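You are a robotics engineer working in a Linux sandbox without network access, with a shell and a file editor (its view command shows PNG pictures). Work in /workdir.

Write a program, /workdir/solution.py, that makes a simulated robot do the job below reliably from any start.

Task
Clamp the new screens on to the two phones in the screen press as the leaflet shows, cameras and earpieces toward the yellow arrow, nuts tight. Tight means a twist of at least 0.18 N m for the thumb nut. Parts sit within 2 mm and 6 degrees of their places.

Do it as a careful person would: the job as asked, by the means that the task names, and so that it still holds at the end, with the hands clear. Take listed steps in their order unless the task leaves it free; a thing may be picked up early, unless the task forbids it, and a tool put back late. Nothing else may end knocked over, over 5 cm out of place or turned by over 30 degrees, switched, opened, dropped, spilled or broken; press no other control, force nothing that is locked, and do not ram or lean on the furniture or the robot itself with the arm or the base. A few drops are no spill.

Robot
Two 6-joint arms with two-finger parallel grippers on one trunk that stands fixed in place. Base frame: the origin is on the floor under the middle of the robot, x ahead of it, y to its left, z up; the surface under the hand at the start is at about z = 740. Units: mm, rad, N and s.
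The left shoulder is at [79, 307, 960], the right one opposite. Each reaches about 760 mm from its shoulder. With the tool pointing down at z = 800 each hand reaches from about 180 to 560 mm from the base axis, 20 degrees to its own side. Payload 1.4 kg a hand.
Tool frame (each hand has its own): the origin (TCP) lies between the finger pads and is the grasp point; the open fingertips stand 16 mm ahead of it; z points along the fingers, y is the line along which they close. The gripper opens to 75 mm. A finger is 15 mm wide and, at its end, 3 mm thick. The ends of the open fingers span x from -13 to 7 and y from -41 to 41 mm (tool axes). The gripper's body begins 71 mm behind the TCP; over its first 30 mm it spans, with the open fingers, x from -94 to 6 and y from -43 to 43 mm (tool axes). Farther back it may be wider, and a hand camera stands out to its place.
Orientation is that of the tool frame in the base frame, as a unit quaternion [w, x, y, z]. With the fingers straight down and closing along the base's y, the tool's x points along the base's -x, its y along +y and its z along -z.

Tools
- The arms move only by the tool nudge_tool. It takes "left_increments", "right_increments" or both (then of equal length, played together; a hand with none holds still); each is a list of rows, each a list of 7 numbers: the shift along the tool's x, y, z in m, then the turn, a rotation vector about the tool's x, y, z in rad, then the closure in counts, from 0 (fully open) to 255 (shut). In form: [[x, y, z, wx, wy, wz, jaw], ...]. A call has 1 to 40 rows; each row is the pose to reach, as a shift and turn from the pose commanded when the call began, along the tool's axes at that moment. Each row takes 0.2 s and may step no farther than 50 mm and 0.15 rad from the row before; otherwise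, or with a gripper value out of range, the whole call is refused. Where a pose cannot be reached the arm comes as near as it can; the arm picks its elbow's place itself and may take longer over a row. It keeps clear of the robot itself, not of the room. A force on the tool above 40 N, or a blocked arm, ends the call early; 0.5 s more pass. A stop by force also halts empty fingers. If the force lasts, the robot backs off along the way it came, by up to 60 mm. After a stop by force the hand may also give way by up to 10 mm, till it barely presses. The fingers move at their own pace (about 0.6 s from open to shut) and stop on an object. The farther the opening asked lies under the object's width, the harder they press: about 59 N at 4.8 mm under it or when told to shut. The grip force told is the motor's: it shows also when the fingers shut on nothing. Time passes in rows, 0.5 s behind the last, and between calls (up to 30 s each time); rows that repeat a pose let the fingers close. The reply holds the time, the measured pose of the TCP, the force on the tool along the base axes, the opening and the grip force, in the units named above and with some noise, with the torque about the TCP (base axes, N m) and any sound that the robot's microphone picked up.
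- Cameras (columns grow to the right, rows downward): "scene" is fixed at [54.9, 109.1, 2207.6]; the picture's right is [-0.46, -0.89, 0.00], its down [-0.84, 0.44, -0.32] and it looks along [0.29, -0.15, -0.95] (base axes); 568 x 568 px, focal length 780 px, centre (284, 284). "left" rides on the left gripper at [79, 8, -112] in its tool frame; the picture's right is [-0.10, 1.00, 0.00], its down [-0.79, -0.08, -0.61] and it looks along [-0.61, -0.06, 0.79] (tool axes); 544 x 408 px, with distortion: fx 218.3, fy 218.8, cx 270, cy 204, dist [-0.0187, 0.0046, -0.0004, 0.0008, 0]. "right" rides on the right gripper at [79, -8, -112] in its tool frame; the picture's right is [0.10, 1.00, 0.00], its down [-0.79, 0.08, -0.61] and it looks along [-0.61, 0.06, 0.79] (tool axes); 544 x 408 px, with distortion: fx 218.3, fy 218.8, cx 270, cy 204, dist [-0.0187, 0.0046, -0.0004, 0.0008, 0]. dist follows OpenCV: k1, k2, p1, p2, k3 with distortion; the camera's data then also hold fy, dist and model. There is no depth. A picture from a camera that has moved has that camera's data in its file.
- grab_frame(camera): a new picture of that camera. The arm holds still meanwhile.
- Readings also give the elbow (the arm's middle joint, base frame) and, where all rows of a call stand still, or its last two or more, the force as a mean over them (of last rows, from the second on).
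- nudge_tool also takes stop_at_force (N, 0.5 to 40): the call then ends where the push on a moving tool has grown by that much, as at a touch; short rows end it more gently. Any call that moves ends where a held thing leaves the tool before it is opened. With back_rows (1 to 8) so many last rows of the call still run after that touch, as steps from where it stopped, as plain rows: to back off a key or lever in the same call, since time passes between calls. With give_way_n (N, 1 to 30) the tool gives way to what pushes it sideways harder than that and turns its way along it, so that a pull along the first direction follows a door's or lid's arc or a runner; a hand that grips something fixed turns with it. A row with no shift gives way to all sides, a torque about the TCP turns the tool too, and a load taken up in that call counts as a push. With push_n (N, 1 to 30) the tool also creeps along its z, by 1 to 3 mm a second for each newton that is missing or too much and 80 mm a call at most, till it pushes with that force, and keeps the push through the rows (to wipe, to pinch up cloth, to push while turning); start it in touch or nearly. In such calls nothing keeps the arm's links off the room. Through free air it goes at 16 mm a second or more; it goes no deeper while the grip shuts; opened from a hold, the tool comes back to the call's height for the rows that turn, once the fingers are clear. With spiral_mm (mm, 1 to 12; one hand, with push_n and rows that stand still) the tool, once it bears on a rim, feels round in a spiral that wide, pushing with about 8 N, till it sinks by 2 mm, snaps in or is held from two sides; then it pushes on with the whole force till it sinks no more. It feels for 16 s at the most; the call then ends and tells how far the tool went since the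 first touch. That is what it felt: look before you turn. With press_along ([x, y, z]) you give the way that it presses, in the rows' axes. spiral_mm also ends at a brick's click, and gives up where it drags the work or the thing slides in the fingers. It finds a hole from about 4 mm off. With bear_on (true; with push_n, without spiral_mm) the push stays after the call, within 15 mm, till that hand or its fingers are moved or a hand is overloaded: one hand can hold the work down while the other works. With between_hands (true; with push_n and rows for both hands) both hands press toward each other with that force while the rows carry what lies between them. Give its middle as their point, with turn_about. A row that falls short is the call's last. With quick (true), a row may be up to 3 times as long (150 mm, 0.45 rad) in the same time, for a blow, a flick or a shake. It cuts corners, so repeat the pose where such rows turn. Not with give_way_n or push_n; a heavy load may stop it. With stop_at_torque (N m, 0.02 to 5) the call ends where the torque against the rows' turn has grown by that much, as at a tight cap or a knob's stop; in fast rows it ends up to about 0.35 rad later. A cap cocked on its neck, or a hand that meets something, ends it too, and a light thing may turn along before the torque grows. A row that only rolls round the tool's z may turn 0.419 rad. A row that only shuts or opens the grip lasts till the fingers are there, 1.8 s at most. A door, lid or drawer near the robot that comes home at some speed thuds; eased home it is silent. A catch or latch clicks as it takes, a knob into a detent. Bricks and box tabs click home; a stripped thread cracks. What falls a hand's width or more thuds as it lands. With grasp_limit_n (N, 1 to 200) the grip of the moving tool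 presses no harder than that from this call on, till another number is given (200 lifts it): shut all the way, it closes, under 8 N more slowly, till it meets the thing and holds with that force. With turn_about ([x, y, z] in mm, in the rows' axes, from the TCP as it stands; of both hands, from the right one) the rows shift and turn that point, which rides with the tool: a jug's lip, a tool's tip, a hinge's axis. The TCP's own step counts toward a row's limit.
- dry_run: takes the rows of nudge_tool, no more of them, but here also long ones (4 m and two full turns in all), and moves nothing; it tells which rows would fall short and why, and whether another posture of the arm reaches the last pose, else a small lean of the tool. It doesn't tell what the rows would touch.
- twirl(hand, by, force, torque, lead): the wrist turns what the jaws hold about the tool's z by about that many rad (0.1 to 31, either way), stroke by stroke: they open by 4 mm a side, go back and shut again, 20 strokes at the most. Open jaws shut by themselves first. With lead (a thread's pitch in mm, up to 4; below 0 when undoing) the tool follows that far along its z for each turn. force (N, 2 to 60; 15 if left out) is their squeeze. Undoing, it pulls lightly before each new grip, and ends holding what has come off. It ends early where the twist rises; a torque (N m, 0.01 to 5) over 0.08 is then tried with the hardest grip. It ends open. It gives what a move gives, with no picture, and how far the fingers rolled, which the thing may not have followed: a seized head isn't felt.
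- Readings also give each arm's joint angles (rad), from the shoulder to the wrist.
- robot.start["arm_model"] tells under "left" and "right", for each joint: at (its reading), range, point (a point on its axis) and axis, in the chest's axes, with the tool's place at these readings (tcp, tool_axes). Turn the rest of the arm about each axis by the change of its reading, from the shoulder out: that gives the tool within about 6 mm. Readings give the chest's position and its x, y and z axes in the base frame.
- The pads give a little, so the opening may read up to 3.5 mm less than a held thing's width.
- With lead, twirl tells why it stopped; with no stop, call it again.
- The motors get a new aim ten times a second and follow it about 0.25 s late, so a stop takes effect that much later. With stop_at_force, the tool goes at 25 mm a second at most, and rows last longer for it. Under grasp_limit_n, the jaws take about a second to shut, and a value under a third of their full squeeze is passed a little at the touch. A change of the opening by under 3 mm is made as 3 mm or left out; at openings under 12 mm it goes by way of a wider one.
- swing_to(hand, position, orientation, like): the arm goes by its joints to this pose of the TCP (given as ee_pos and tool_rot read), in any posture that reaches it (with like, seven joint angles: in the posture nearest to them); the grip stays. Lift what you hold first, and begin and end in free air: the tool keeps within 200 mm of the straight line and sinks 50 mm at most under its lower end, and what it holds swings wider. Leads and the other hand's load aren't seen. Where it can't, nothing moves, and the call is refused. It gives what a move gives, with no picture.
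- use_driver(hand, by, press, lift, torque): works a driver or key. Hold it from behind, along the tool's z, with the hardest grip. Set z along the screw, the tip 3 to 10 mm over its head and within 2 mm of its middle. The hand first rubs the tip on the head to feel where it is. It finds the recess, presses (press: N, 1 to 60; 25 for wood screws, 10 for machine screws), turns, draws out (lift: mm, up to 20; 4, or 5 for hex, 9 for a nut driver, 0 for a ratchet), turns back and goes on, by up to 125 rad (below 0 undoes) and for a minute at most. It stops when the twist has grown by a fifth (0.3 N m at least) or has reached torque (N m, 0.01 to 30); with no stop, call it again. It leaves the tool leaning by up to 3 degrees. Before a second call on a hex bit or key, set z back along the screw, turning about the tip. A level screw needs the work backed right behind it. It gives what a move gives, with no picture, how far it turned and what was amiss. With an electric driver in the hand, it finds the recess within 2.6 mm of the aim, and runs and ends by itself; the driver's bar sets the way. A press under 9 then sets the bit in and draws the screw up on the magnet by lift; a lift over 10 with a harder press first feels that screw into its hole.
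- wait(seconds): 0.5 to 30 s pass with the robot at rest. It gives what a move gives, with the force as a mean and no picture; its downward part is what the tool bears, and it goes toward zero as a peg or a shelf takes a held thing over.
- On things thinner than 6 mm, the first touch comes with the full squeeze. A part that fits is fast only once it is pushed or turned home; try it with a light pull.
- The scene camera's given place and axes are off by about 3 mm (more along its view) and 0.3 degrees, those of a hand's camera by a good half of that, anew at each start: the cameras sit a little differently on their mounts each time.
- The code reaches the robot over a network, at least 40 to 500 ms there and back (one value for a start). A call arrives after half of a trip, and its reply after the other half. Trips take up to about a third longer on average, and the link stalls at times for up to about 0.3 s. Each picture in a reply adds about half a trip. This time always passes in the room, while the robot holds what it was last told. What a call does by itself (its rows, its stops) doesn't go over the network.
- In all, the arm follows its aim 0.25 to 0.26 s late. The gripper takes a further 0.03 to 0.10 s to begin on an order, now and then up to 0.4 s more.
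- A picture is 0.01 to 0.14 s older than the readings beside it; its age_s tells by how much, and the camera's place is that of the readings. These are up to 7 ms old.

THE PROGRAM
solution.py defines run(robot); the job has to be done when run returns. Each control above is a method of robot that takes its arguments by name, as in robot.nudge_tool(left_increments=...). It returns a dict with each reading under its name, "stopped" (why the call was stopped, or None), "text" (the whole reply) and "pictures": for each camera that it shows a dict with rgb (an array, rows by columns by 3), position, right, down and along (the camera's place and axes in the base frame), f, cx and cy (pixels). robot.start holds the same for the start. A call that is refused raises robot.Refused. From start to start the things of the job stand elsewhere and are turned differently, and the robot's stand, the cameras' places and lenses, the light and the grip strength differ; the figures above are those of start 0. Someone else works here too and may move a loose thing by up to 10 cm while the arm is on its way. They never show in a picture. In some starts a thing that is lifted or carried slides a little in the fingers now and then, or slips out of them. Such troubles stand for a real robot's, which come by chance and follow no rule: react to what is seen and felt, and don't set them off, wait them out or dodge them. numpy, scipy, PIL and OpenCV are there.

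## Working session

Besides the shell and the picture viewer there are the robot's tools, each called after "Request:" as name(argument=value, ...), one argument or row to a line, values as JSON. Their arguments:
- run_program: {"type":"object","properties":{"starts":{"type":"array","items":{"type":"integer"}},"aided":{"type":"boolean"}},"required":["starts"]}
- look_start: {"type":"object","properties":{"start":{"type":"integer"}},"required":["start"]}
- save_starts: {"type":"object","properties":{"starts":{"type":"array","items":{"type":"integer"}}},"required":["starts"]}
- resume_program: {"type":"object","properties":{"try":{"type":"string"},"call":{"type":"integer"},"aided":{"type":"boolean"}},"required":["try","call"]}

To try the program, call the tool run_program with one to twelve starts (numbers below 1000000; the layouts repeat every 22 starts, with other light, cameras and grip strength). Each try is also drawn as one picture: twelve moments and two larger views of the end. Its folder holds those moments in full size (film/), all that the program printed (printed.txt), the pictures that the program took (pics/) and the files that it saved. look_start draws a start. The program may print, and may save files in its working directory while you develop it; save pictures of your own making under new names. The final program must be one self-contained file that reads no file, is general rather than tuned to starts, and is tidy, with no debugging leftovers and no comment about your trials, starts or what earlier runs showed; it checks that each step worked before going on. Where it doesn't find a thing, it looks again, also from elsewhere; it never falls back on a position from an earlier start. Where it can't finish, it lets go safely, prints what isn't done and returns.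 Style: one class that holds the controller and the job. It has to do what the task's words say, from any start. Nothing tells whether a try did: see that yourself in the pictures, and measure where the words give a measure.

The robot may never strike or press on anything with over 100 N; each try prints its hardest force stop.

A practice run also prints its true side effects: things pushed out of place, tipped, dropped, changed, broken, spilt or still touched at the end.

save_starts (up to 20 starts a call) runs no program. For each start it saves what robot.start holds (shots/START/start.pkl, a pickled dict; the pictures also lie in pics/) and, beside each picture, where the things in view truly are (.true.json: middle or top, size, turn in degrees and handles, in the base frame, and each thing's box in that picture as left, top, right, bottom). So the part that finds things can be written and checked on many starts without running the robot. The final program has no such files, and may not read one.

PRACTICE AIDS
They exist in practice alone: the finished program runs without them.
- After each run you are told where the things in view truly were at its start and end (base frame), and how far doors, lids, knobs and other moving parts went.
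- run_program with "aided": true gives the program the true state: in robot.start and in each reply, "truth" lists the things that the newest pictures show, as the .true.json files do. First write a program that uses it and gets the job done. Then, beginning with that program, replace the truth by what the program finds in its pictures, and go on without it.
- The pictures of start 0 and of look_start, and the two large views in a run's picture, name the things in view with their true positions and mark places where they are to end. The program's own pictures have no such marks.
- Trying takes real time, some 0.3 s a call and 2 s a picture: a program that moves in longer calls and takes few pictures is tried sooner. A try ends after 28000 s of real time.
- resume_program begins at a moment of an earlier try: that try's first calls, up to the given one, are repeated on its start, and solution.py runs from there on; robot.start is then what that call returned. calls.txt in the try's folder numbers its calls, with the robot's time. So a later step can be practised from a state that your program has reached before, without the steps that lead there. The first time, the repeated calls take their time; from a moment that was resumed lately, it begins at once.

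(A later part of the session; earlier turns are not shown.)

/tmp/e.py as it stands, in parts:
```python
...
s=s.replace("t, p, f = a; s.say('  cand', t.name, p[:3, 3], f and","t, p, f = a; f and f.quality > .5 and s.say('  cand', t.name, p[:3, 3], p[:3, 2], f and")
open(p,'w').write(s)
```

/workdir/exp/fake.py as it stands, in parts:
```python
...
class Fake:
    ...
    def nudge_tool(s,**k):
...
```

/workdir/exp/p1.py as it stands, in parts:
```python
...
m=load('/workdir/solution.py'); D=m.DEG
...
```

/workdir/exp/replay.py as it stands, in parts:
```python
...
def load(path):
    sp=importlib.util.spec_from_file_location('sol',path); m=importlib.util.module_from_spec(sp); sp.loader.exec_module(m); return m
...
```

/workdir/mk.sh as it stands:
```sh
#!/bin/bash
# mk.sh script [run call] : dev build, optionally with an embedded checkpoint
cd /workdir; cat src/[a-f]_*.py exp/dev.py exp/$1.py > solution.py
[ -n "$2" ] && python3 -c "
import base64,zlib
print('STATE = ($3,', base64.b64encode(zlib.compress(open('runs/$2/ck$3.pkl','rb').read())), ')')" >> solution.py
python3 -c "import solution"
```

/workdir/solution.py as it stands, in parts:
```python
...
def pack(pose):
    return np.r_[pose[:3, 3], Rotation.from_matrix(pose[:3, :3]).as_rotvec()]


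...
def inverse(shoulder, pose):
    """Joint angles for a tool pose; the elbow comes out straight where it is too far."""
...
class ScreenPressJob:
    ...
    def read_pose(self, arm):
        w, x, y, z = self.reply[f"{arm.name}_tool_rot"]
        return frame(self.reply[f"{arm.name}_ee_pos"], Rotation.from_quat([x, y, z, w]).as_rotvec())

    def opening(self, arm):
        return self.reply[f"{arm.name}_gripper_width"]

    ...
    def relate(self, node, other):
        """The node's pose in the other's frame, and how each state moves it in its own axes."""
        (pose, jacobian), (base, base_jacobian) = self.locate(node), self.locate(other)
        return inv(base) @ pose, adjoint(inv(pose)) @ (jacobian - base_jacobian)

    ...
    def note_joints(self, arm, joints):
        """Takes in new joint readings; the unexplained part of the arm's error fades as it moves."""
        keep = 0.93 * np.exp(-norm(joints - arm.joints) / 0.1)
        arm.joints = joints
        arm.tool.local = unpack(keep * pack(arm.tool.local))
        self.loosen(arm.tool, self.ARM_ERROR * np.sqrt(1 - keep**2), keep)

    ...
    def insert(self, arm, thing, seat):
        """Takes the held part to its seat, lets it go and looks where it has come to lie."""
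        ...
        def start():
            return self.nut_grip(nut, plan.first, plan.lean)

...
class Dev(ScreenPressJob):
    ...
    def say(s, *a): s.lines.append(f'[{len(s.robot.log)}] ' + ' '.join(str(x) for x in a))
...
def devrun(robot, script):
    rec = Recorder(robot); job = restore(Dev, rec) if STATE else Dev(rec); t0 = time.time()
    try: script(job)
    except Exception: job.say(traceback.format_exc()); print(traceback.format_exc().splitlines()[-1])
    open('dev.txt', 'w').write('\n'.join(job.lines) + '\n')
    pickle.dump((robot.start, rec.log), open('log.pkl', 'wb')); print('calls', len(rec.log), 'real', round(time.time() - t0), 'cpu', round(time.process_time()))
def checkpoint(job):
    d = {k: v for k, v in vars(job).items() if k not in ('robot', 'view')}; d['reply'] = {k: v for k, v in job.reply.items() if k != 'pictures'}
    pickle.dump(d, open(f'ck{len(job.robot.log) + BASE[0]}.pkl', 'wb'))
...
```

Request:
run_program(
  starts=[0,3,4,6,9,11,13,15,18,19],
  aided=true,
)

```text
start 0: the program ran to its end; ended at 32 s after 14 calls; force stops 0; side effects: none; picture: runs/033_start0/film.png
truly, at the start (base frame, mm): screen press middle [492.0, -148.0, 771.0], turned -97.0 degrees; blue phone mould middle [515.0, 20.0, 751.0], turned -92.0 degrees; screenless blue phone middle [349.0, 159.0, 754.0], turned -87.0 degrees; black phone screen middle [501.0, 168.0, 752.0], turned -87.0 degrees; pressure pad middle [340.0, 21.0, 744.0], turned -85.0 degrees; pressure bar middle [278.0, -133.0, 745.0], turned 0.0 degrees; red phone mould middle [524.0, -315.0, 751.0], turned -98.0 degrees; screenless red phone middle [429.0, -431.0, 754.0], turned -102.0 degrees; white phone screen middle [578.0, -463.0, 752.0], turned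 -102.0 degrees; pressure pad middle [341.0, -296.0, 744.0], turned -81.0 degrees; pressure bar middle [333.0, -136.0, 745.0], turned -3.0 degrees; thumb nut middle [665.0, 45.0, 748.0], turned -115.0 degrees; thumb nut middle [646.0, -8.0, 748.0], turned -46.0 degrees; thumb nut middle [664.0, -205.0, 748.0], turned 51.0 degrees; thumb nut middle [657.0, -312.0, 748.0], turned 178.0 degrees; return box right front ear middle [368.0, 414.0, 742.0], turned to 0.0 degrees (shut 90.0, open 0.0)
truly, at the end (base frame, mm): screen press middle [492.0, -148.0, 771.0], turned -97.0 degrees; blue phone mould middle [515.0, 20.0, 751.0], turned -92.0 degrees; screenless blue phone middle [349.0, 159.0, 754.0], turned -87.0 degrees; black phone screen middle [501.0, 168.0, 752.0], turned -87.0 degrees; pressure pad middle [340.0, 21.0, 744.0], turned -85.0 degrees; pressure bar middle [278.0, -133.0, 745.0], turned 0.0 degrees; red phone mould middle [524.0, -315.0, 751.0], turned -98.0 degrees; screenless red phone middle [429.0, -431.0, 754.0], turned -102.0 degrees; white phone screen middle [578.0, -463.0, 752.0], turned -102.0 degrees; pressure pad middle [341.0, -296.0, 744.0], turned -81.0 degrees; pressure bar middle [333.0, -136.0, 745.0], turned -3.0 degrees; thumb nut middle [665.0, 45.0, 748.0], turned -115.0 degrees; thumb nut middle [646.0, -8.0, 748.0], turned -46.0 degrees; thumb nut middle [664.0, -205.0, 748.0], turned 51.0 degrees; thumb nut middle [657.0, -312.0, 748.0], turned 178.0 degrees; brown parts mat middle [425.0, 164.0, 746.0], turned -87.0 degrees
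truly, parts that move: return box right front ear turns from 90 (shut) to 0 (open) degrees: 0 at the start, 0 to 0 on the way, 0 at the end; return box inner wall turns from 90 (shut) to 0 (open) degrees: 0 at the start, 0 to 0 on the way, 0 at the end
AttributeError: Can't get local object 'script.<locals>.hold2'
calls 14 real 26 cpu 6

start 3: the program ran to its end; ended at 40 s after 14 calls; force stops 0; side effects: none; picture: runs/033_start3/film.png
truly, at the start (base frame, mm): screen press middle [451.0, -200.0, 778.0], turned -102.0 degrees; blue phone mould middle [542.0, -54.0, 757.0], turned -114.0 degrees; screenless blue phone middle [463.0, 112.0, 761.0], turned -104.0 degrees; black phone screen middle [610.0, 75.0, 759.0], turned -104.0 degrees; pressure pad middle [339.0, -16.0, 750.0], turned -80.0 degrees; pressure bar middle [256.0, -164.0, 751.0], turned -11.0 degrees; red phone mould middle [461.0, -355.0, 757.0], turned -96.0 degrees; screenless red phone middle [256.0, -435.0, 761.0], turned -103.0 degrees; white phone screen middle [404.0, -469.0, 759.0], turned -103.0 degrees; pressure pad middle [252.0, -325.0, 750.0], turned -108.0 degrees; pressure bar middle [311.0, -172.0, 751.0], turned -8.0 degrees; thumb nut middle [606.0, -212.0, 754.0], turned 142.0 degrees; thumb nut middle [596.0, -343.0, 754.0], turned -91.0 degrees; thumb nut middle [584.0, -288.0, 754.0], turned -136.0 degrees; thumb nut middle [541.0, -467.0, 754.0], turned -62.0 degrees; beige parts mat middle [330.0, -452.0, 752.0], turned -103.0 degrees
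truly, at the end (base frame, mm): screen press middle [451.0, -200.0, 778.0], turned -102.0 degrees; blue phone mould middle [542.0, -54.0, 757.0], turned -114.0 degrees; screenless blue phone middle [463.0, 112.0, 761.0], turned -104.0 degrees; black phone screen middle [610.0, 75.0, 759.0], turned -104.0 degrees; pressure pad middle [339.0, -16.0, 750.0], turned -80.0 degrees; pressure bar middle [256.0, -164.0, 751.0], turned -11.0 degrees; red phone mould middle [461.0, -355.0, 757.0], turned -96.0 degrees; screenless red phone middle [256.0, -435.0, 761.0], turned -103.0 degrees; white phone screen middle [404.0, -469.0, 759.0], turned -103.0 degrees; pressure pad middle [252.0, -325.0, 750.0], turned -108.0 degrees; pressure bar middle [311.0, -172.0, 751.0], turned -8.0 degrees; thumb nut middle [606.0, -212.0, 754.0], turned 142.0 degrees; thumb nut middle [596.0, -343.0, 754.0], turned -91.0 degrees; thumb nut middle [584.0, -288.0, 754.0], turned -136.0 degrees; thumb nut middle [541.0, -467.0, 754.0], turned -62.0 degrees; beige parts mat middle [330.0, -452.0, 752.0], turned -103.0 degrees
truly, parts that move: return box inner wall turns from 90 (shut) to 0 (open) degrees: 0 at the start, 0 to 0 on the way, 0 at the end
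AttributeError: Can't get local object 'script.<locals>.hold2'
calls 14 real 31 cpu 5

start 4: the program ran to its end; ended at 32 s after 14 calls; force stops 0; side effects: none; picture: runs/033_start4/film.png
truly, at the start (base frame, mm): screen press middle [469.0, -188.0, 764.0], turned -101.0 degrees; blue phone mould middle [526.0, -34.0, 744.0], turned -93.0 degrees; screenless blue phone middle [388.0, 105.0, 747.0], turned -100.0 degrees; black phone screen middle [538.0, 80.0, 745.0], turned -100.0 degrees; pressure pad middle [337.0, 4.0, 737.0], turned -105.0 degrees; pressure bar middle [270.0, -147.0, 738.0], turned -7.0 degrees; red phone mould middle [501.0, -352.0, 744.0], turned -103.0 degrees; screenless red phone middle [271.0, -449.0, 747.0], turned -99.0 degrees; white phone screen middle [421.0, -472.0, 745.0], turned -99.0 degrees; pressure pad middle [328.0, -321.0, 737.0], turned -110.0 degrees; pressure bar middle [333.0, -147.0, 738.0], turned -9.0 degrees; thumb nut middle [637.0, -148.0, 741.0], turned -87.0 degrees; thumb nut middle [664.0, -58.0, 741.0], turned -23.0 degrees; thumb nut middle [617.0, -199.0, 741.0], turned -71.0 degrees; thumb nut middle [604.0, -468.0, 741.0], turned -17.0 degrees; return box right front ear middle [436.0, 378.0, 735.0], turned to 0.0 degrees (shut 90.0, open 0.0)
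truly, at the end (base frame, mm): screen press middle [469.0, -188.0, 764.0], turned -101.0 degrees; blue phone mould middle [526.0, -34.0, 744.0], turned -93.0 degrees; screenless blue phone middle [388.0, 105.0, 747.0], turned -100.0 degrees; black phone screen middle [538.0, 80.0, 745.0], turned -100.0 degrees; pressure pad middle [337.0, 4.0, 737.0], turned -105.0 degrees; pressure bar middle [270.0, -147.0, 738.0], turned -7.0 degrees; red phone mould middle [501.0, -352.0, 744.0], turned -103.0 degrees; screenless red phone middle [271.0, -449.0, 747.0], turned -99.0 degrees; white phone screen middle [421.0, -472.0, 745.0], turned -99.0 degrees; pressure pad middle [328.0, -321.0, 737.0], turned -110.0 degrees; pressure bar middle [333.0, -147.0, 738.0], turned -9.0 degrees; thumb nut middle [637.0, -148.0, 741.0], turned -87.0 degrees; thumb nut middle [664.0, -58.0, 741.0], turned -23.0 degrees; thumb nut middle [617.0, -199.0, 741.0], turned -71.0 degrees; thumb nut middle [604.0, -468.0, 741.0], turned -17.0 degrees; beige parts mat middle [346.0, -461.0, 739.0], turned -99.0 degrees
truly, parts that move: return box right front ear turns from 90 (shut) to 0 (open) degrees: 0 at the start, 0 to 0 on the way, 0 at the end; return box inner wall turns from 90 (shut) to 0 (open) degrees: 0 at the start, 0 to 0 on the way, 0 at the end
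AttributeError: Can't get local object 'script.<locals>.hold2'
calls 14 real 27 cpu 4

start 6: the program ran to its end; ended at 35 s after 14 calls; force stops 0; side effects: none; picture: runs/033_start6/film.png
truly, at the start (base frame, mm): screen press middle [420.0, -162.0, 765.0], turned -8.0 degrees; blue phone mould middle [502.0, -5.0, 745.0], turned -96.0 degrees; screenless blue phone middle [417.0, 127.0, 748.0], turned -90.0 degrees; black phone screen middle [569.0, 128.0, 746.0], turned -90.0 degrees; pressure pad middle [314.0, 19.0, 738.0], turned -112.0 degrees; pressure bar middle [203.0, -136.0, 739.0], turned -1.0 degrees; red phone mould middle [419.0, -314.0, 745.0], turned -99.0 degrees; screenless red phone middle [247.0, -412.0, 748.0], turned -98.0 degrees; white phone screen middle [398.0, -434.0, 746.0], turned -98.0 degrees; pressure pad middle [221.0, -281.0, 738.0], turned -98.0 degrees; pressure bar middle [291.0, -128.0, 739.0], turned -1.0 degrees; thumb nut middle [579.0, -104.0, 742.0], turned -106.0 degrees; thumb nut middle [547.0, -174.0, 742.0], turned -90.0 degrees; thumb nut middle [560.0, -322.0, 742.0], turned -163.0 degrees; thumb nut middle [439.0, -530.0, 742.0], turned 34.0 degrees; beige parts mat middle [322.0, -423.0, 740.0], turned -98.0 degrees
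truly, at the end (base frame, mm): screen press middle [420.0, -162.0, 765.0], turned -8.0 degrees; blue phone mould middle [502.0, -5.0, 745.0], turned -96.0 degrees; screenless blue phone middle [417.0, 127.0, 748.0], turned -90.0 degrees; black phone screen middle [569.0, 128.0, 746.0], turned -90.0 degrees; pressure pad middle [314.0, 19.0, 738.0], turned -112.0 degrees; pressure bar middle [203.0, -136.0, 739.0], turned -1.0 degrees; red phone mould middle [419.0, -314.0, 745.0], turned -99.0 degrees; screenless red phone middle [247.0, -412.0, 748.0], turned -98.0 degrees; white phone screen middle [398.0, -434.0, 746.0], turned -98.0 degrees; pressure pad middle [221.0, -281.0, 738.0], turned -98.0 degrees; pressure bar middle [291.0, -128.0, 739.0], turned -1.0 degrees; thumb nut middle [579.0, -104.0, 742.0], turned -106.0 degrees; thumb nut middle [547.0, -174.0, 742.0], turned -90.0 degrees; thumb nut middle [560.0, -322.0, 742.0], turned -163.0 degrees; thumb nut middle [439.0, -530.0, 742.0], turned 34.0 degrees; beige parts mat middle [322.0, -423.0, 740.0], turned -98.0 degrees
truly, parts that move: return box right front ear turns from 90 (shut) to 0 (open) degrees: 0 at the start, 0 to 0 on the way, 0 at the end
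AttributeError: Can't get local object 'script.<locals>.hold2'
calls 14 real 29 cpu 5

start 9: the program ran to its end; ended at 38 s after 14 calls; force stops 0; side effects: none; picture: runs/033_start9/film.png
truly, at the start (base frame, mm): screen press middle [449.0, -138.0, 764.0], turned -104.0 degrees; blue phone mould middle [510.0, 25.0, 743.0], turned -100.0 degrees; screenless blue phone middle [472.0, 181.0, 747.0], turned -90.0 degrees; black phone screen middle [624.0, 182.0, 745.0], turned -90.0 degrees; pressure pad middle [310.0, 60.0, 736.0], turned -105.0 degrees; pressure bar middle [244.0, -72.0, 738.0], turned -5.0 degrees; red phone mould middle [459.0, -287.0, 743.0], turned -100.0 degrees; screenless red phone middle [264.0, -426.0, 747.0], turned -84.0 degrees; white phone screen middle [415.0, -411.0, 745.0], turned -84.0 degrees; pressure pad middle [267.0, -260.0, 736.0], turned -90.0 degrees; pressure bar middle [303.0, -98.0, 738.0], turned -16.0 degrees; thumb nut middle [629.0, -57.0, 741.0], turned -123.0 degrees; thumb nut middle [583.0, -218.0, 741.0], turned -75.0 degrees; thumb nut middle [668.0, 31.0, 741.0], turned -40.0 degrees; thumb nut middle [615.0, -168.0, 741.0], turned 115.0 degrees; green cable box middle [409.0, 338.0, 745.0], turned -103.0 degrees
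truly, at the end (base frame, mm): screen press middle [449.0, -138.0, 764.0], turned -104.0 degrees; blue phone mould middle [510.0, 25.0, 743.0], turned -100.0 degrees; screenless blue phone middle [472.0, 181.0, 747.0], turned -90.0 degrees; black phone screen middle [624.0, 182.0, 745.0], turned -90.0 degrees; pressure pad middle [310.0, 60.0, 736.0], turned -105.0 degrees; pressure bar middle [244.0, -72.0, 738.0], turned -5.0 degrees; red phone mould middle [459.0, -287.0, 743.0], turned -100.0 degrees; screenless red phone middle [264.0, -426.0, 747.0], turned -84.0 degrees; white phone screen middle [415.0, -411.0, 745.0], turned -84.0 degrees; pressure pad middle [267.0, -260.0, 736.0], turned -90.0 degrees; pressure bar middle [303.0, -98.0, 738.0], turned -16.0 degrees; thumb nut middle [629.0, -57.0, 741.0], turned -123.0 degrees; thumb nut middle [583.0, -218.0, 741.0], turned -75.0 degrees; thumb nut middle [668.0, 31.0, 741.0], turned -40.0 degrees; thumb nut middle [615.0, -168.0, 741.0], turned 115.0 degrees; beige parts mat middle [339.0, -419.0, 738.0], turned -84.0 degrees
truly, parts that move: return box right front ear turns from 90 (shut) to 0 (open) degrees: 0 at the start, 0 to 0 on the way, 0 at the end
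AttributeError: Can't get local object 'script.<locals>.hold2'
calls 14 real 30 cpu 6

start 11: the program ran to its end; ended at 34 s after 14 calls; force stops 0; side effects: none; picture: runs/033_start11/film.png
truly, at the start (base frame, mm): screen press middle [421.0, -76.0, 771.0], turned -92.0 degrees; blue phone mould middle [460.0, 66.0, 750.0], turned -95.0 degrees; screenless blue phone middle [325.0, 194.0, 754.0], turned -90.0 degrees; black phone screen middle [477.0, 193.0, 752.0], turned -90.0 degrees; pressure pad middle [270.0, 80.0, 743.0], turned -100.0 degrees; pressure bar middle [226.0, -77.0, 745.0], turned -6.0 degrees; red phone mould middle [489.0, -231.0, 750.0], turned -90.0 degrees; screenless red phone middle [290.0, -339.0, 754.0], turned -96.0 degrees; white phone screen middle [441.0, -355.0, 752.0], turned -96.0 degrees; pressure pad middle [305.0, -232.0, 743.0], turned -98.0 degrees; pressure bar middle [278.0, -72.0, 745.0], turned -2.0 degrees; thumb nut middle [607.0, 146.0, 748.0], turned -71.0 degrees; thumb nut middle [583.0, -322.0, 748.0], turned 83.0 degrees; thumb nut middle [597.0, 6.0, 748.0], turned 161.0 degrees; thumb nut middle [606.0, -104.0, 748.0], turned 166.0 degrees; green cable box middle [314.0, 377.0, 752.0], turned -94.0 degrees
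truly, at the end (base frame, mm): screen press middle [421.0, -76.0, 771.0], turned -92.0 degrees; blue phone mould middle [460.0, 66.0, 750.0], turned -95.0 degrees; screenless blue phone middle [325.0, 194.0, 754.0], turned -90.0 degrees; black phone screen middle [477.0, 193.0, 752.0], turned -90.0 degrees; pressure pad middle [270.0, 80.0, 743.0], turned -100.0 degrees; pressure bar middle [226.0, -77.0, 745.0], turned -6.0 degrees; red phone mould middle [489.0, -231.0, 750.0], turned -90.0 degrees; screenless red phone middle [290.0, -339.0, 754.0], turned -96.0 degrees; white phone screen middle [441.0, -355.0, 752.0], turned -96.0 degrees; pressure pad middle [305.0, -232.0, 743.0], turned -98.0 degrees; pressure bar middle [278.0, -72.0, 745.0], turned -2.0 degrees; thumb nut middle [607.0, 146.0, 748.0], turned -71.0 degrees; thumb nut middle [583.0, -322.0, 748.0], turned 83.0 degrees; thumb nut middle [597.0, 6.0, 748.0], turned 161.0 degrees; thumb nut middle [606.0, -104.0, 748.0], turned 166.0 degrees; beige parts mat middle [366.0, -347.0, 745.0], turned -96.0 degrees
AttributeError: Can't get local object 'script.<locals>.hold2'
calls 14 real 31 cpu 6

start 13: the program ran to its end; ended at 32 s after 14 calls; force stops 0; side effects: none; picture: runs/033_start13/film.png
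truly, at the start (base frame, mm): screen press middle [409.0, -101.0, 775.0], turned -99.0 degrees; blue phone mould middle [471.0, 93.0, 754.0], turned -101.0 degrees; screenless blue phone middle [394.0, 226.0, 758.0], turned -103.0 degrees; black phone screen middle [542.0, 193.0, 756.0], turned -103.0 degrees; pressure pad middle [270.0, 74.0, 747.0], turned -93.0 degrees; pressure bar middle [223.0, -87.0, 749.0], turned -7.0 degrees; red phone mould middle [508.0, -288.0, 754.0], turned -102.0 degrees; screenless red phone middle [364.0, -383.0, 758.0], turned -108.0 degrees; white phone screen middle [509.0, -430.0, 756.0], turned -108.0 degrees; pressure pad middle [233.0, -246.0, 747.0], turned 89.0 degrees; pressure bar middle [273.0, -79.0, 749.0], turned -8.0 degrees; thumb nut middle [610.0, 11.0, 752.0], turned -42.0 degrees; thumb nut middle [527.0, -216.0, 752.0], turned -89.0 degrees; thumb nut middle [549.0, -134.0, 752.0], turned -67.0 degrees; thumb nut middle [605.0, -76.0, 752.0], turned 73.0 degrees; green cable box middle [357.0, 364.0, 756.0], turned -101.0 degrees
truly, at the end (base frame, mm): screen press middle [409.0, -101.0, 775.0], turned -99.0 degrees; blue phone mould middle [471.0, 93.0, 754.0], turned -101.0 degrees; screenless blue phone middle [394.0, 226.0, 758.0], turned -103.0 degrees; black phone screen middle [542.0, 193.0, 756.0], turned -103.0 degrees; pressure pad middle [270.0, 74.0, 747.0], turned -93.0 degrees; pressure bar middle [223.0, -87.0, 749.0], turned -7.0 degrees; red phone mould middle [508.0, -288.0, 754.0], turned -102.0 degrees; screenless red phone middle [364.0, -383.0, 758.0], turned -108.0 degrees; white phone screen middle [509.0, -430.0, 756.0], turned -108.0 degrees; pressure pad middle [233.0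, -246.0, 747.0], turned 89.0 degrees; pressure bar middle [273.0, -79.0, 749.0], turned -8.0 degrees; thumb nut middle [610.0, 11.0, 752.0], turned -42.0 degrees; thumb nut middle [527.0, -216.0, 752.0], turned -89.0 degrees; thumb nut middle [549.0, -134.0, 752.0], turned -67.0 degrees; thumb nut middle [605.0, -76.0, 752.0], turned 73.0 degrees; brown parts mat middle [468.0, 210.0, 749.0], turned -103.0 degrees
AttributeError: Can't get local object 'script.<locals>.hold2'
calls 14 real 29 cpu 6

start 15: the program ran to its end; ended at 34 s after 14 calls; force stops 0; side effects: none; picture: runs/033_start15/film.png
truly, at the start (base frame, mm): screen press middle [475.0, -49.0, 777.0], turned -90.0 degrees; blue phone mould middle [521.0, 110.0, 756.0], turned -93.0 degrees; screenless blue phone middle [382.0, 277.0, 760.0], turned -110.0 degrees; black phone screen middle [525.0, 224.0, 758.0], turned -110.0 degrees; pressure pad middle [330.0, 119.0, 749.0], turned -95.0 degrees; pressure bar middle [275.0, -40.0, 751.0], turned -2.0 degrees; red phone mould middle [527.0, -216.0, 756.0], turned -88.0 degrees; screenless red phone middle [320.0, -332.0, 760.0], turned -89.0 degrees; white phone screen middle [472.0, -330.0, 758.0], turned -89.0 degrees; pressure pad middle [324.0, -199.0, 749.0], turned -101.0 degrees; pressure bar middle [333.0, -35.0, 751.0], turned -1.0 degrees; thumb nut middle [655.0, 42.0, 754.0], turned -87.0 degrees; thumb nut middle [719.0, 137.0, 754.0], turned 91.0 degrees; thumb nut middle [633.0, -14.0, 754.0], turned 169.0 degrees; thumb nut middle [599.0, -313.0, 754.0], turned -168.0 degrees; beige parts mat middle [396.0, -331.0, 751.0], turned -89.0 degrees
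truly, at the end (base frame, mm): screen press middle [475.0, -49.0, 777.0], turned -90.0 degrees; blue phone mould middle [521.0, 110.0, 756.0], turned -93.0 degrees; screenless blue phone middle [382.0, 277.0, 760.0], turned -110.0 degrees; black phone screen middle [525.0, 224.0, 758.0], turned -110.0 degrees; pressure pad middle [330.0, 119.0, 749.0], turned -95.0 degrees; pressure bar middle [275.0, -40.0, 751.0], turned -2.0 degrees; red phone mould middle [527.0, -216.0, 756.0], turned -88.0 degrees; screenless red phone middle [320.0, -332.0, 760.0], turned -89.0 degrees; white phone screen middle [472.0, -330.0, 758.0], turned -89.0 degrees; pressure pad middle [324.0, -199.0, 749.0], turned -101.0 degrees; pressure bar middle [333.0, -35.0, 751.0], turned -1.0 degrees; thumb nut middle [655.0, 42.0, 754.0], turned -87.0 degrees; thumb nut middle [719.0, 137.0, 754.0], turned 91.0 degrees; thumb nut middle [599.0, -313.0, 754.0], turned -168.0 degrees; beige parts mat middle [396.0, -331.0, 751.0], turned -89.0 degrees; brown parts mat middle [454.0, 251.0, 751.0], turned -110.0 degrees
AttributeError: Can't get local object 'script.<locals>.hold2'
calls 14 real 32 cpu 6

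start 18: the program ran to its end; ended at 36 s after 14 calls; force stops 0; side effects: none; picture: runs/033_start18/film.png
truly, at the start (base frame, mm): screen press middle [433.0, -213.0, 774.0], turned -100.0 degrees; blue phone mould middle [507.0, -56.0, 754.0], turned -99.0 degrees; screenless blue phone middle [449.0, 67.0, 757.0], turned -102.0 degrees; black phone screen middle [598.0, 36.0, 755.0], turned -102.0 degrees; pressure pad middle [333.0, -24.0, 747.0], turned -111.0 degrees; pressure bar middle [239.0, -182.0, 748.0], turned -14.0 degrees; red phone mould middle [417.0, -378.0, 754.0], turned -107.0 degrees; screenless red phone middle [289.0, -491.0, 757.0], turned -112.0 degrees; white phone screen middle [430.0, -549.0, 755.0], turned -112.0 degrees; pressure pad middle [229.0, -344.0, 747.0], turned -99.0 degrees; pressure bar middle [294.0, -179.0, 748.0], turned -14.0 degrees; thumb nut middle [586.0, -291.0, 751.0], turned -103.0 degrees; thumb nut middle [554.0, -383.0, 751.0], turned 158.0 degrees; thumb nut middle [590.0, -188.0, 751.0], turned 16.0 degrees; thumb nut middle [593.0, -243.0, 751.0], turned -100.0 degrees; beige parts mat middle [359.0, -520.0, 749.0], turned -112.0 degrees
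truly, at the end (base frame, mm): screen press middle [433.0, -213.0, 774.0], turned -100.0 degrees; blue phone mould middle [507.0, -56.0, 754.0], turned -99.0 degrees; screenless blue phone middle [449.0, 67.0, 757.0], turned -102.0 degrees; black phone screen middle [598.0, 36.0, 755.0], turned -102.0 degrees; pressure pad middle [333.0, -24.0, 747.0], turned -111.0 degrees; pressure bar middle [239.0, -182.0, 748.0], turned -14.0 degrees; red phone mould middle [417.0, -378.0, 754.0], turned -107.0 degrees; screenless red phone middle [289.0, -491.0, 757.0], turned -112.0 degrees; white phone screen middle [430.0, -549.0, 755.0], turned -112.0 degrees; pressure pad middle [229.0, -344.0, 747.0], turned -99.0 degrees; pressure bar middle [294.0, -179.0, 748.0], turned -14.0 degrees; thumb nut middle [586.0, -291.0, 751.0], turned -103.0 degrees; thumb nut middle [554.0, -383.0, 751.0], turned 158.0 degrees; thumb nut middle [590.0, -188.0, 751.0], turned 16.0 degrees; thumb nut middle [593.0, -243.0, 751.0], turned -100.0 degrees; beige parts mat middle [359.0, -520.0, 749.0], turned -112.0 degrees
truly, parts that move: return box inner wall turns from 90 (shut) to 0 (open) degrees: 0 at the start, 0 to 0 on the way, 0 at the end
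AttributeError: Can't get local object 'script.<locals>.hold2'
calls 14 real 31 cpu 5

start 19: the program ran to its end; ended at 34 s after 14 calls; force stops 0; side effects: none; picture: runs/033_start19/film.png
truly, at the start (base frame, mm): screen press middle [457.0, -84.0, 773.0], turned -93.0 degrees; blue phone mould middle [520.0, 76.0, 752.0], turned -94.0 degrees; screenless blue phone middle [379.0, 243.0, 756.0], turned -109.0 degrees; black phone screen middle [522.0, 193.0, 754.0], turned -109.0 degrees; pressure pad middle [347.0, 99.0, 745.0], turned -101.0 degrees; pressure bar middle [274.0, -46.0, 747.0], turned -3.0 degrees; red phone mould middle [480.0, -240.0, 752.0], turned -101.0 degrees; screenless red phone middle [378.0, -353.0, 756.0], turned -106.0 degrees; white phone screen middle [523.0, -396.0, 754.0], turned -106.0 degrees; pressure pad middle [278.0, -216.0, 745.0], turned -91.0 degrees; pressure bar middle [323.0, -65.0, 747.0], turned -6.0 degrees; thumb nut middle [663.0, 181.0, 750.0], turned 149.0 degrees; thumb nut middle [650.0, -17.0, 750.0], turned 61.0 degrees; thumb nut middle [593.0, -133.0, 750.0], turned -75.0 degrees; thumb nut middle [613.0, -216.0, 750.0], turned 178.0 degrees; beige parts mat middle [451.0, -375.0, 747.0], turned -106.0 degrees
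truly, at the end (base frame, mm): screen press middle [457.0, -84.0, 773.0], turned -93.0 degrees; blue phone mould middle [520.0, 76.0, 752.0], turned -94.0 degrees; screenless blue phone middle [379.0, 243.0, 756.0], turned -109.0 degrees; black phone screen middle [522.0, 193.0, 754.0], turned -109.0 degrees; pressure pad middle [347.0, 99.0, 745.0], turned -101.0 degrees; pressure bar middle [274.0, -46.0, 747.0], turned -3.0 degrees; red phone mould middle [480.0, -240.0, 752.0], turned -101.0 degrees; screenless red phone middle [378.0, -353.0, 756.0], turned -106.0 degrees; white phone screen middle [523.0, -396.0, 754.0], turned -106.0 degrees; pressure pad middle [278.0, -216.0, 745.0], turned -91.0 degrees; pressure bar middle [323.0, -65.0, 747.0], turned -6.0 degrees; thumb nut middle [663.0, 181.0, 750.0], turned 149.0 degrees; thumb nut middle [650.0, -17.0, 750.0], turned 61.0 degrees; thumb nut middle [593.0, -133.0, 750.0], turned -75.0 degrees; thumb nut middle [613.0, -216.0, 750.0], turned 178.0 degrees; brown parts mat middle [451.0, 218.0, 747.0], turned -109.0 degrees
AttributeError: Can't get local object 'script.<locals>.hold2'
calls 14 real 26 cpu 6
```

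```bash
cd /workdir && cat > exp/x8.py <<'E'
SEED, EARLY, G = 0, 0.5, SimpleNamespace(rng=None, seen={}, due=False)
class Dev(Dev):
    def hold(s, arm, t):
        super().hold(arm, t); n = G.seen[t.number] = G.seen.get(t.number, 0) + 1
        G.due = n == 1 and G.rng.random() < (0.7 if t.kind in ('nut', 'bar') else 0.55 * G.early)
    def send(s, arm, poses, **k):
        if G.due and arm.held is not None and len(poses) > 9:
            G.due = False; r = min(int((len(poses) - 3) * G.rng.uniform(0.1, 1) ** 0.5) + 2, len(poses) - 1)
            rest = (poses[r:] + poses[-1:] * 3)[:3]; poses = poses[:r]
            if len(poses) > 36: super().send(arm, poses[:-20]); poses = poses[-20:]
            wide = int(255 * (1 - (s.opening(arm) + 6) / 75))
            rows = [[*(pack(inv(arm.command) @ p) / (1000, 1000, 1000, 1, 1, 1)).tolist(), 255 if i < len(poses) else wide] for i, p in enumerate(poses + rest)]
            s.reply = s.robot.nudge_tool(**{arm.name + '_increments': rows}); arm.command = rest[-1]
            s.note_joints(arm, inverse(arm.shoulder, s.read_pose(arm)))
            s.say('DROP', arm.held.name, s.relate(arm.held, s.press)[0][:3, 3].round())
            raise RuntimeError('dropped')
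        super().send(arm, poses, **k)
    def clamp(s): pass
def script(job):
    G.rng = np.random.default_rng(int(abs(sum(job.robot.start['right_ee_pos']) * 1000)) + SEED); G.early = G.rng.random() < EARLY; G.seen = {}
    import io, contextlib
    out = io.StringIO()
    with contextlib.redirect_stdout(out): job.run()
    print(*[l for l in out.getvalue().splitlines() if l.startswith(('Giving', 'Both'))])
def run(robot): devrun(robot, script)
E
./mk.sh x8; timeout 100 python3 -u exp/fake.py 11 2>&1 | cut -c1-300 | tail -5; python3 - <<'E'
import sys,pickle,os; sys.path.insert(0,'/workdir'); os.chdir('/tmp')
import solution as m
st=pickle.load(open('/workdir/shots/0/start.pkl','rb')); rb=m.SimpleNamespace(start=st,log=[]); j=m.Dev(rb); m.checkpoint(j); print('ok')
E
```

```text
Giving up: neither hand can get at the red mould.
11 calls 37 rows 266 2s  mo:r5/1
ok
```

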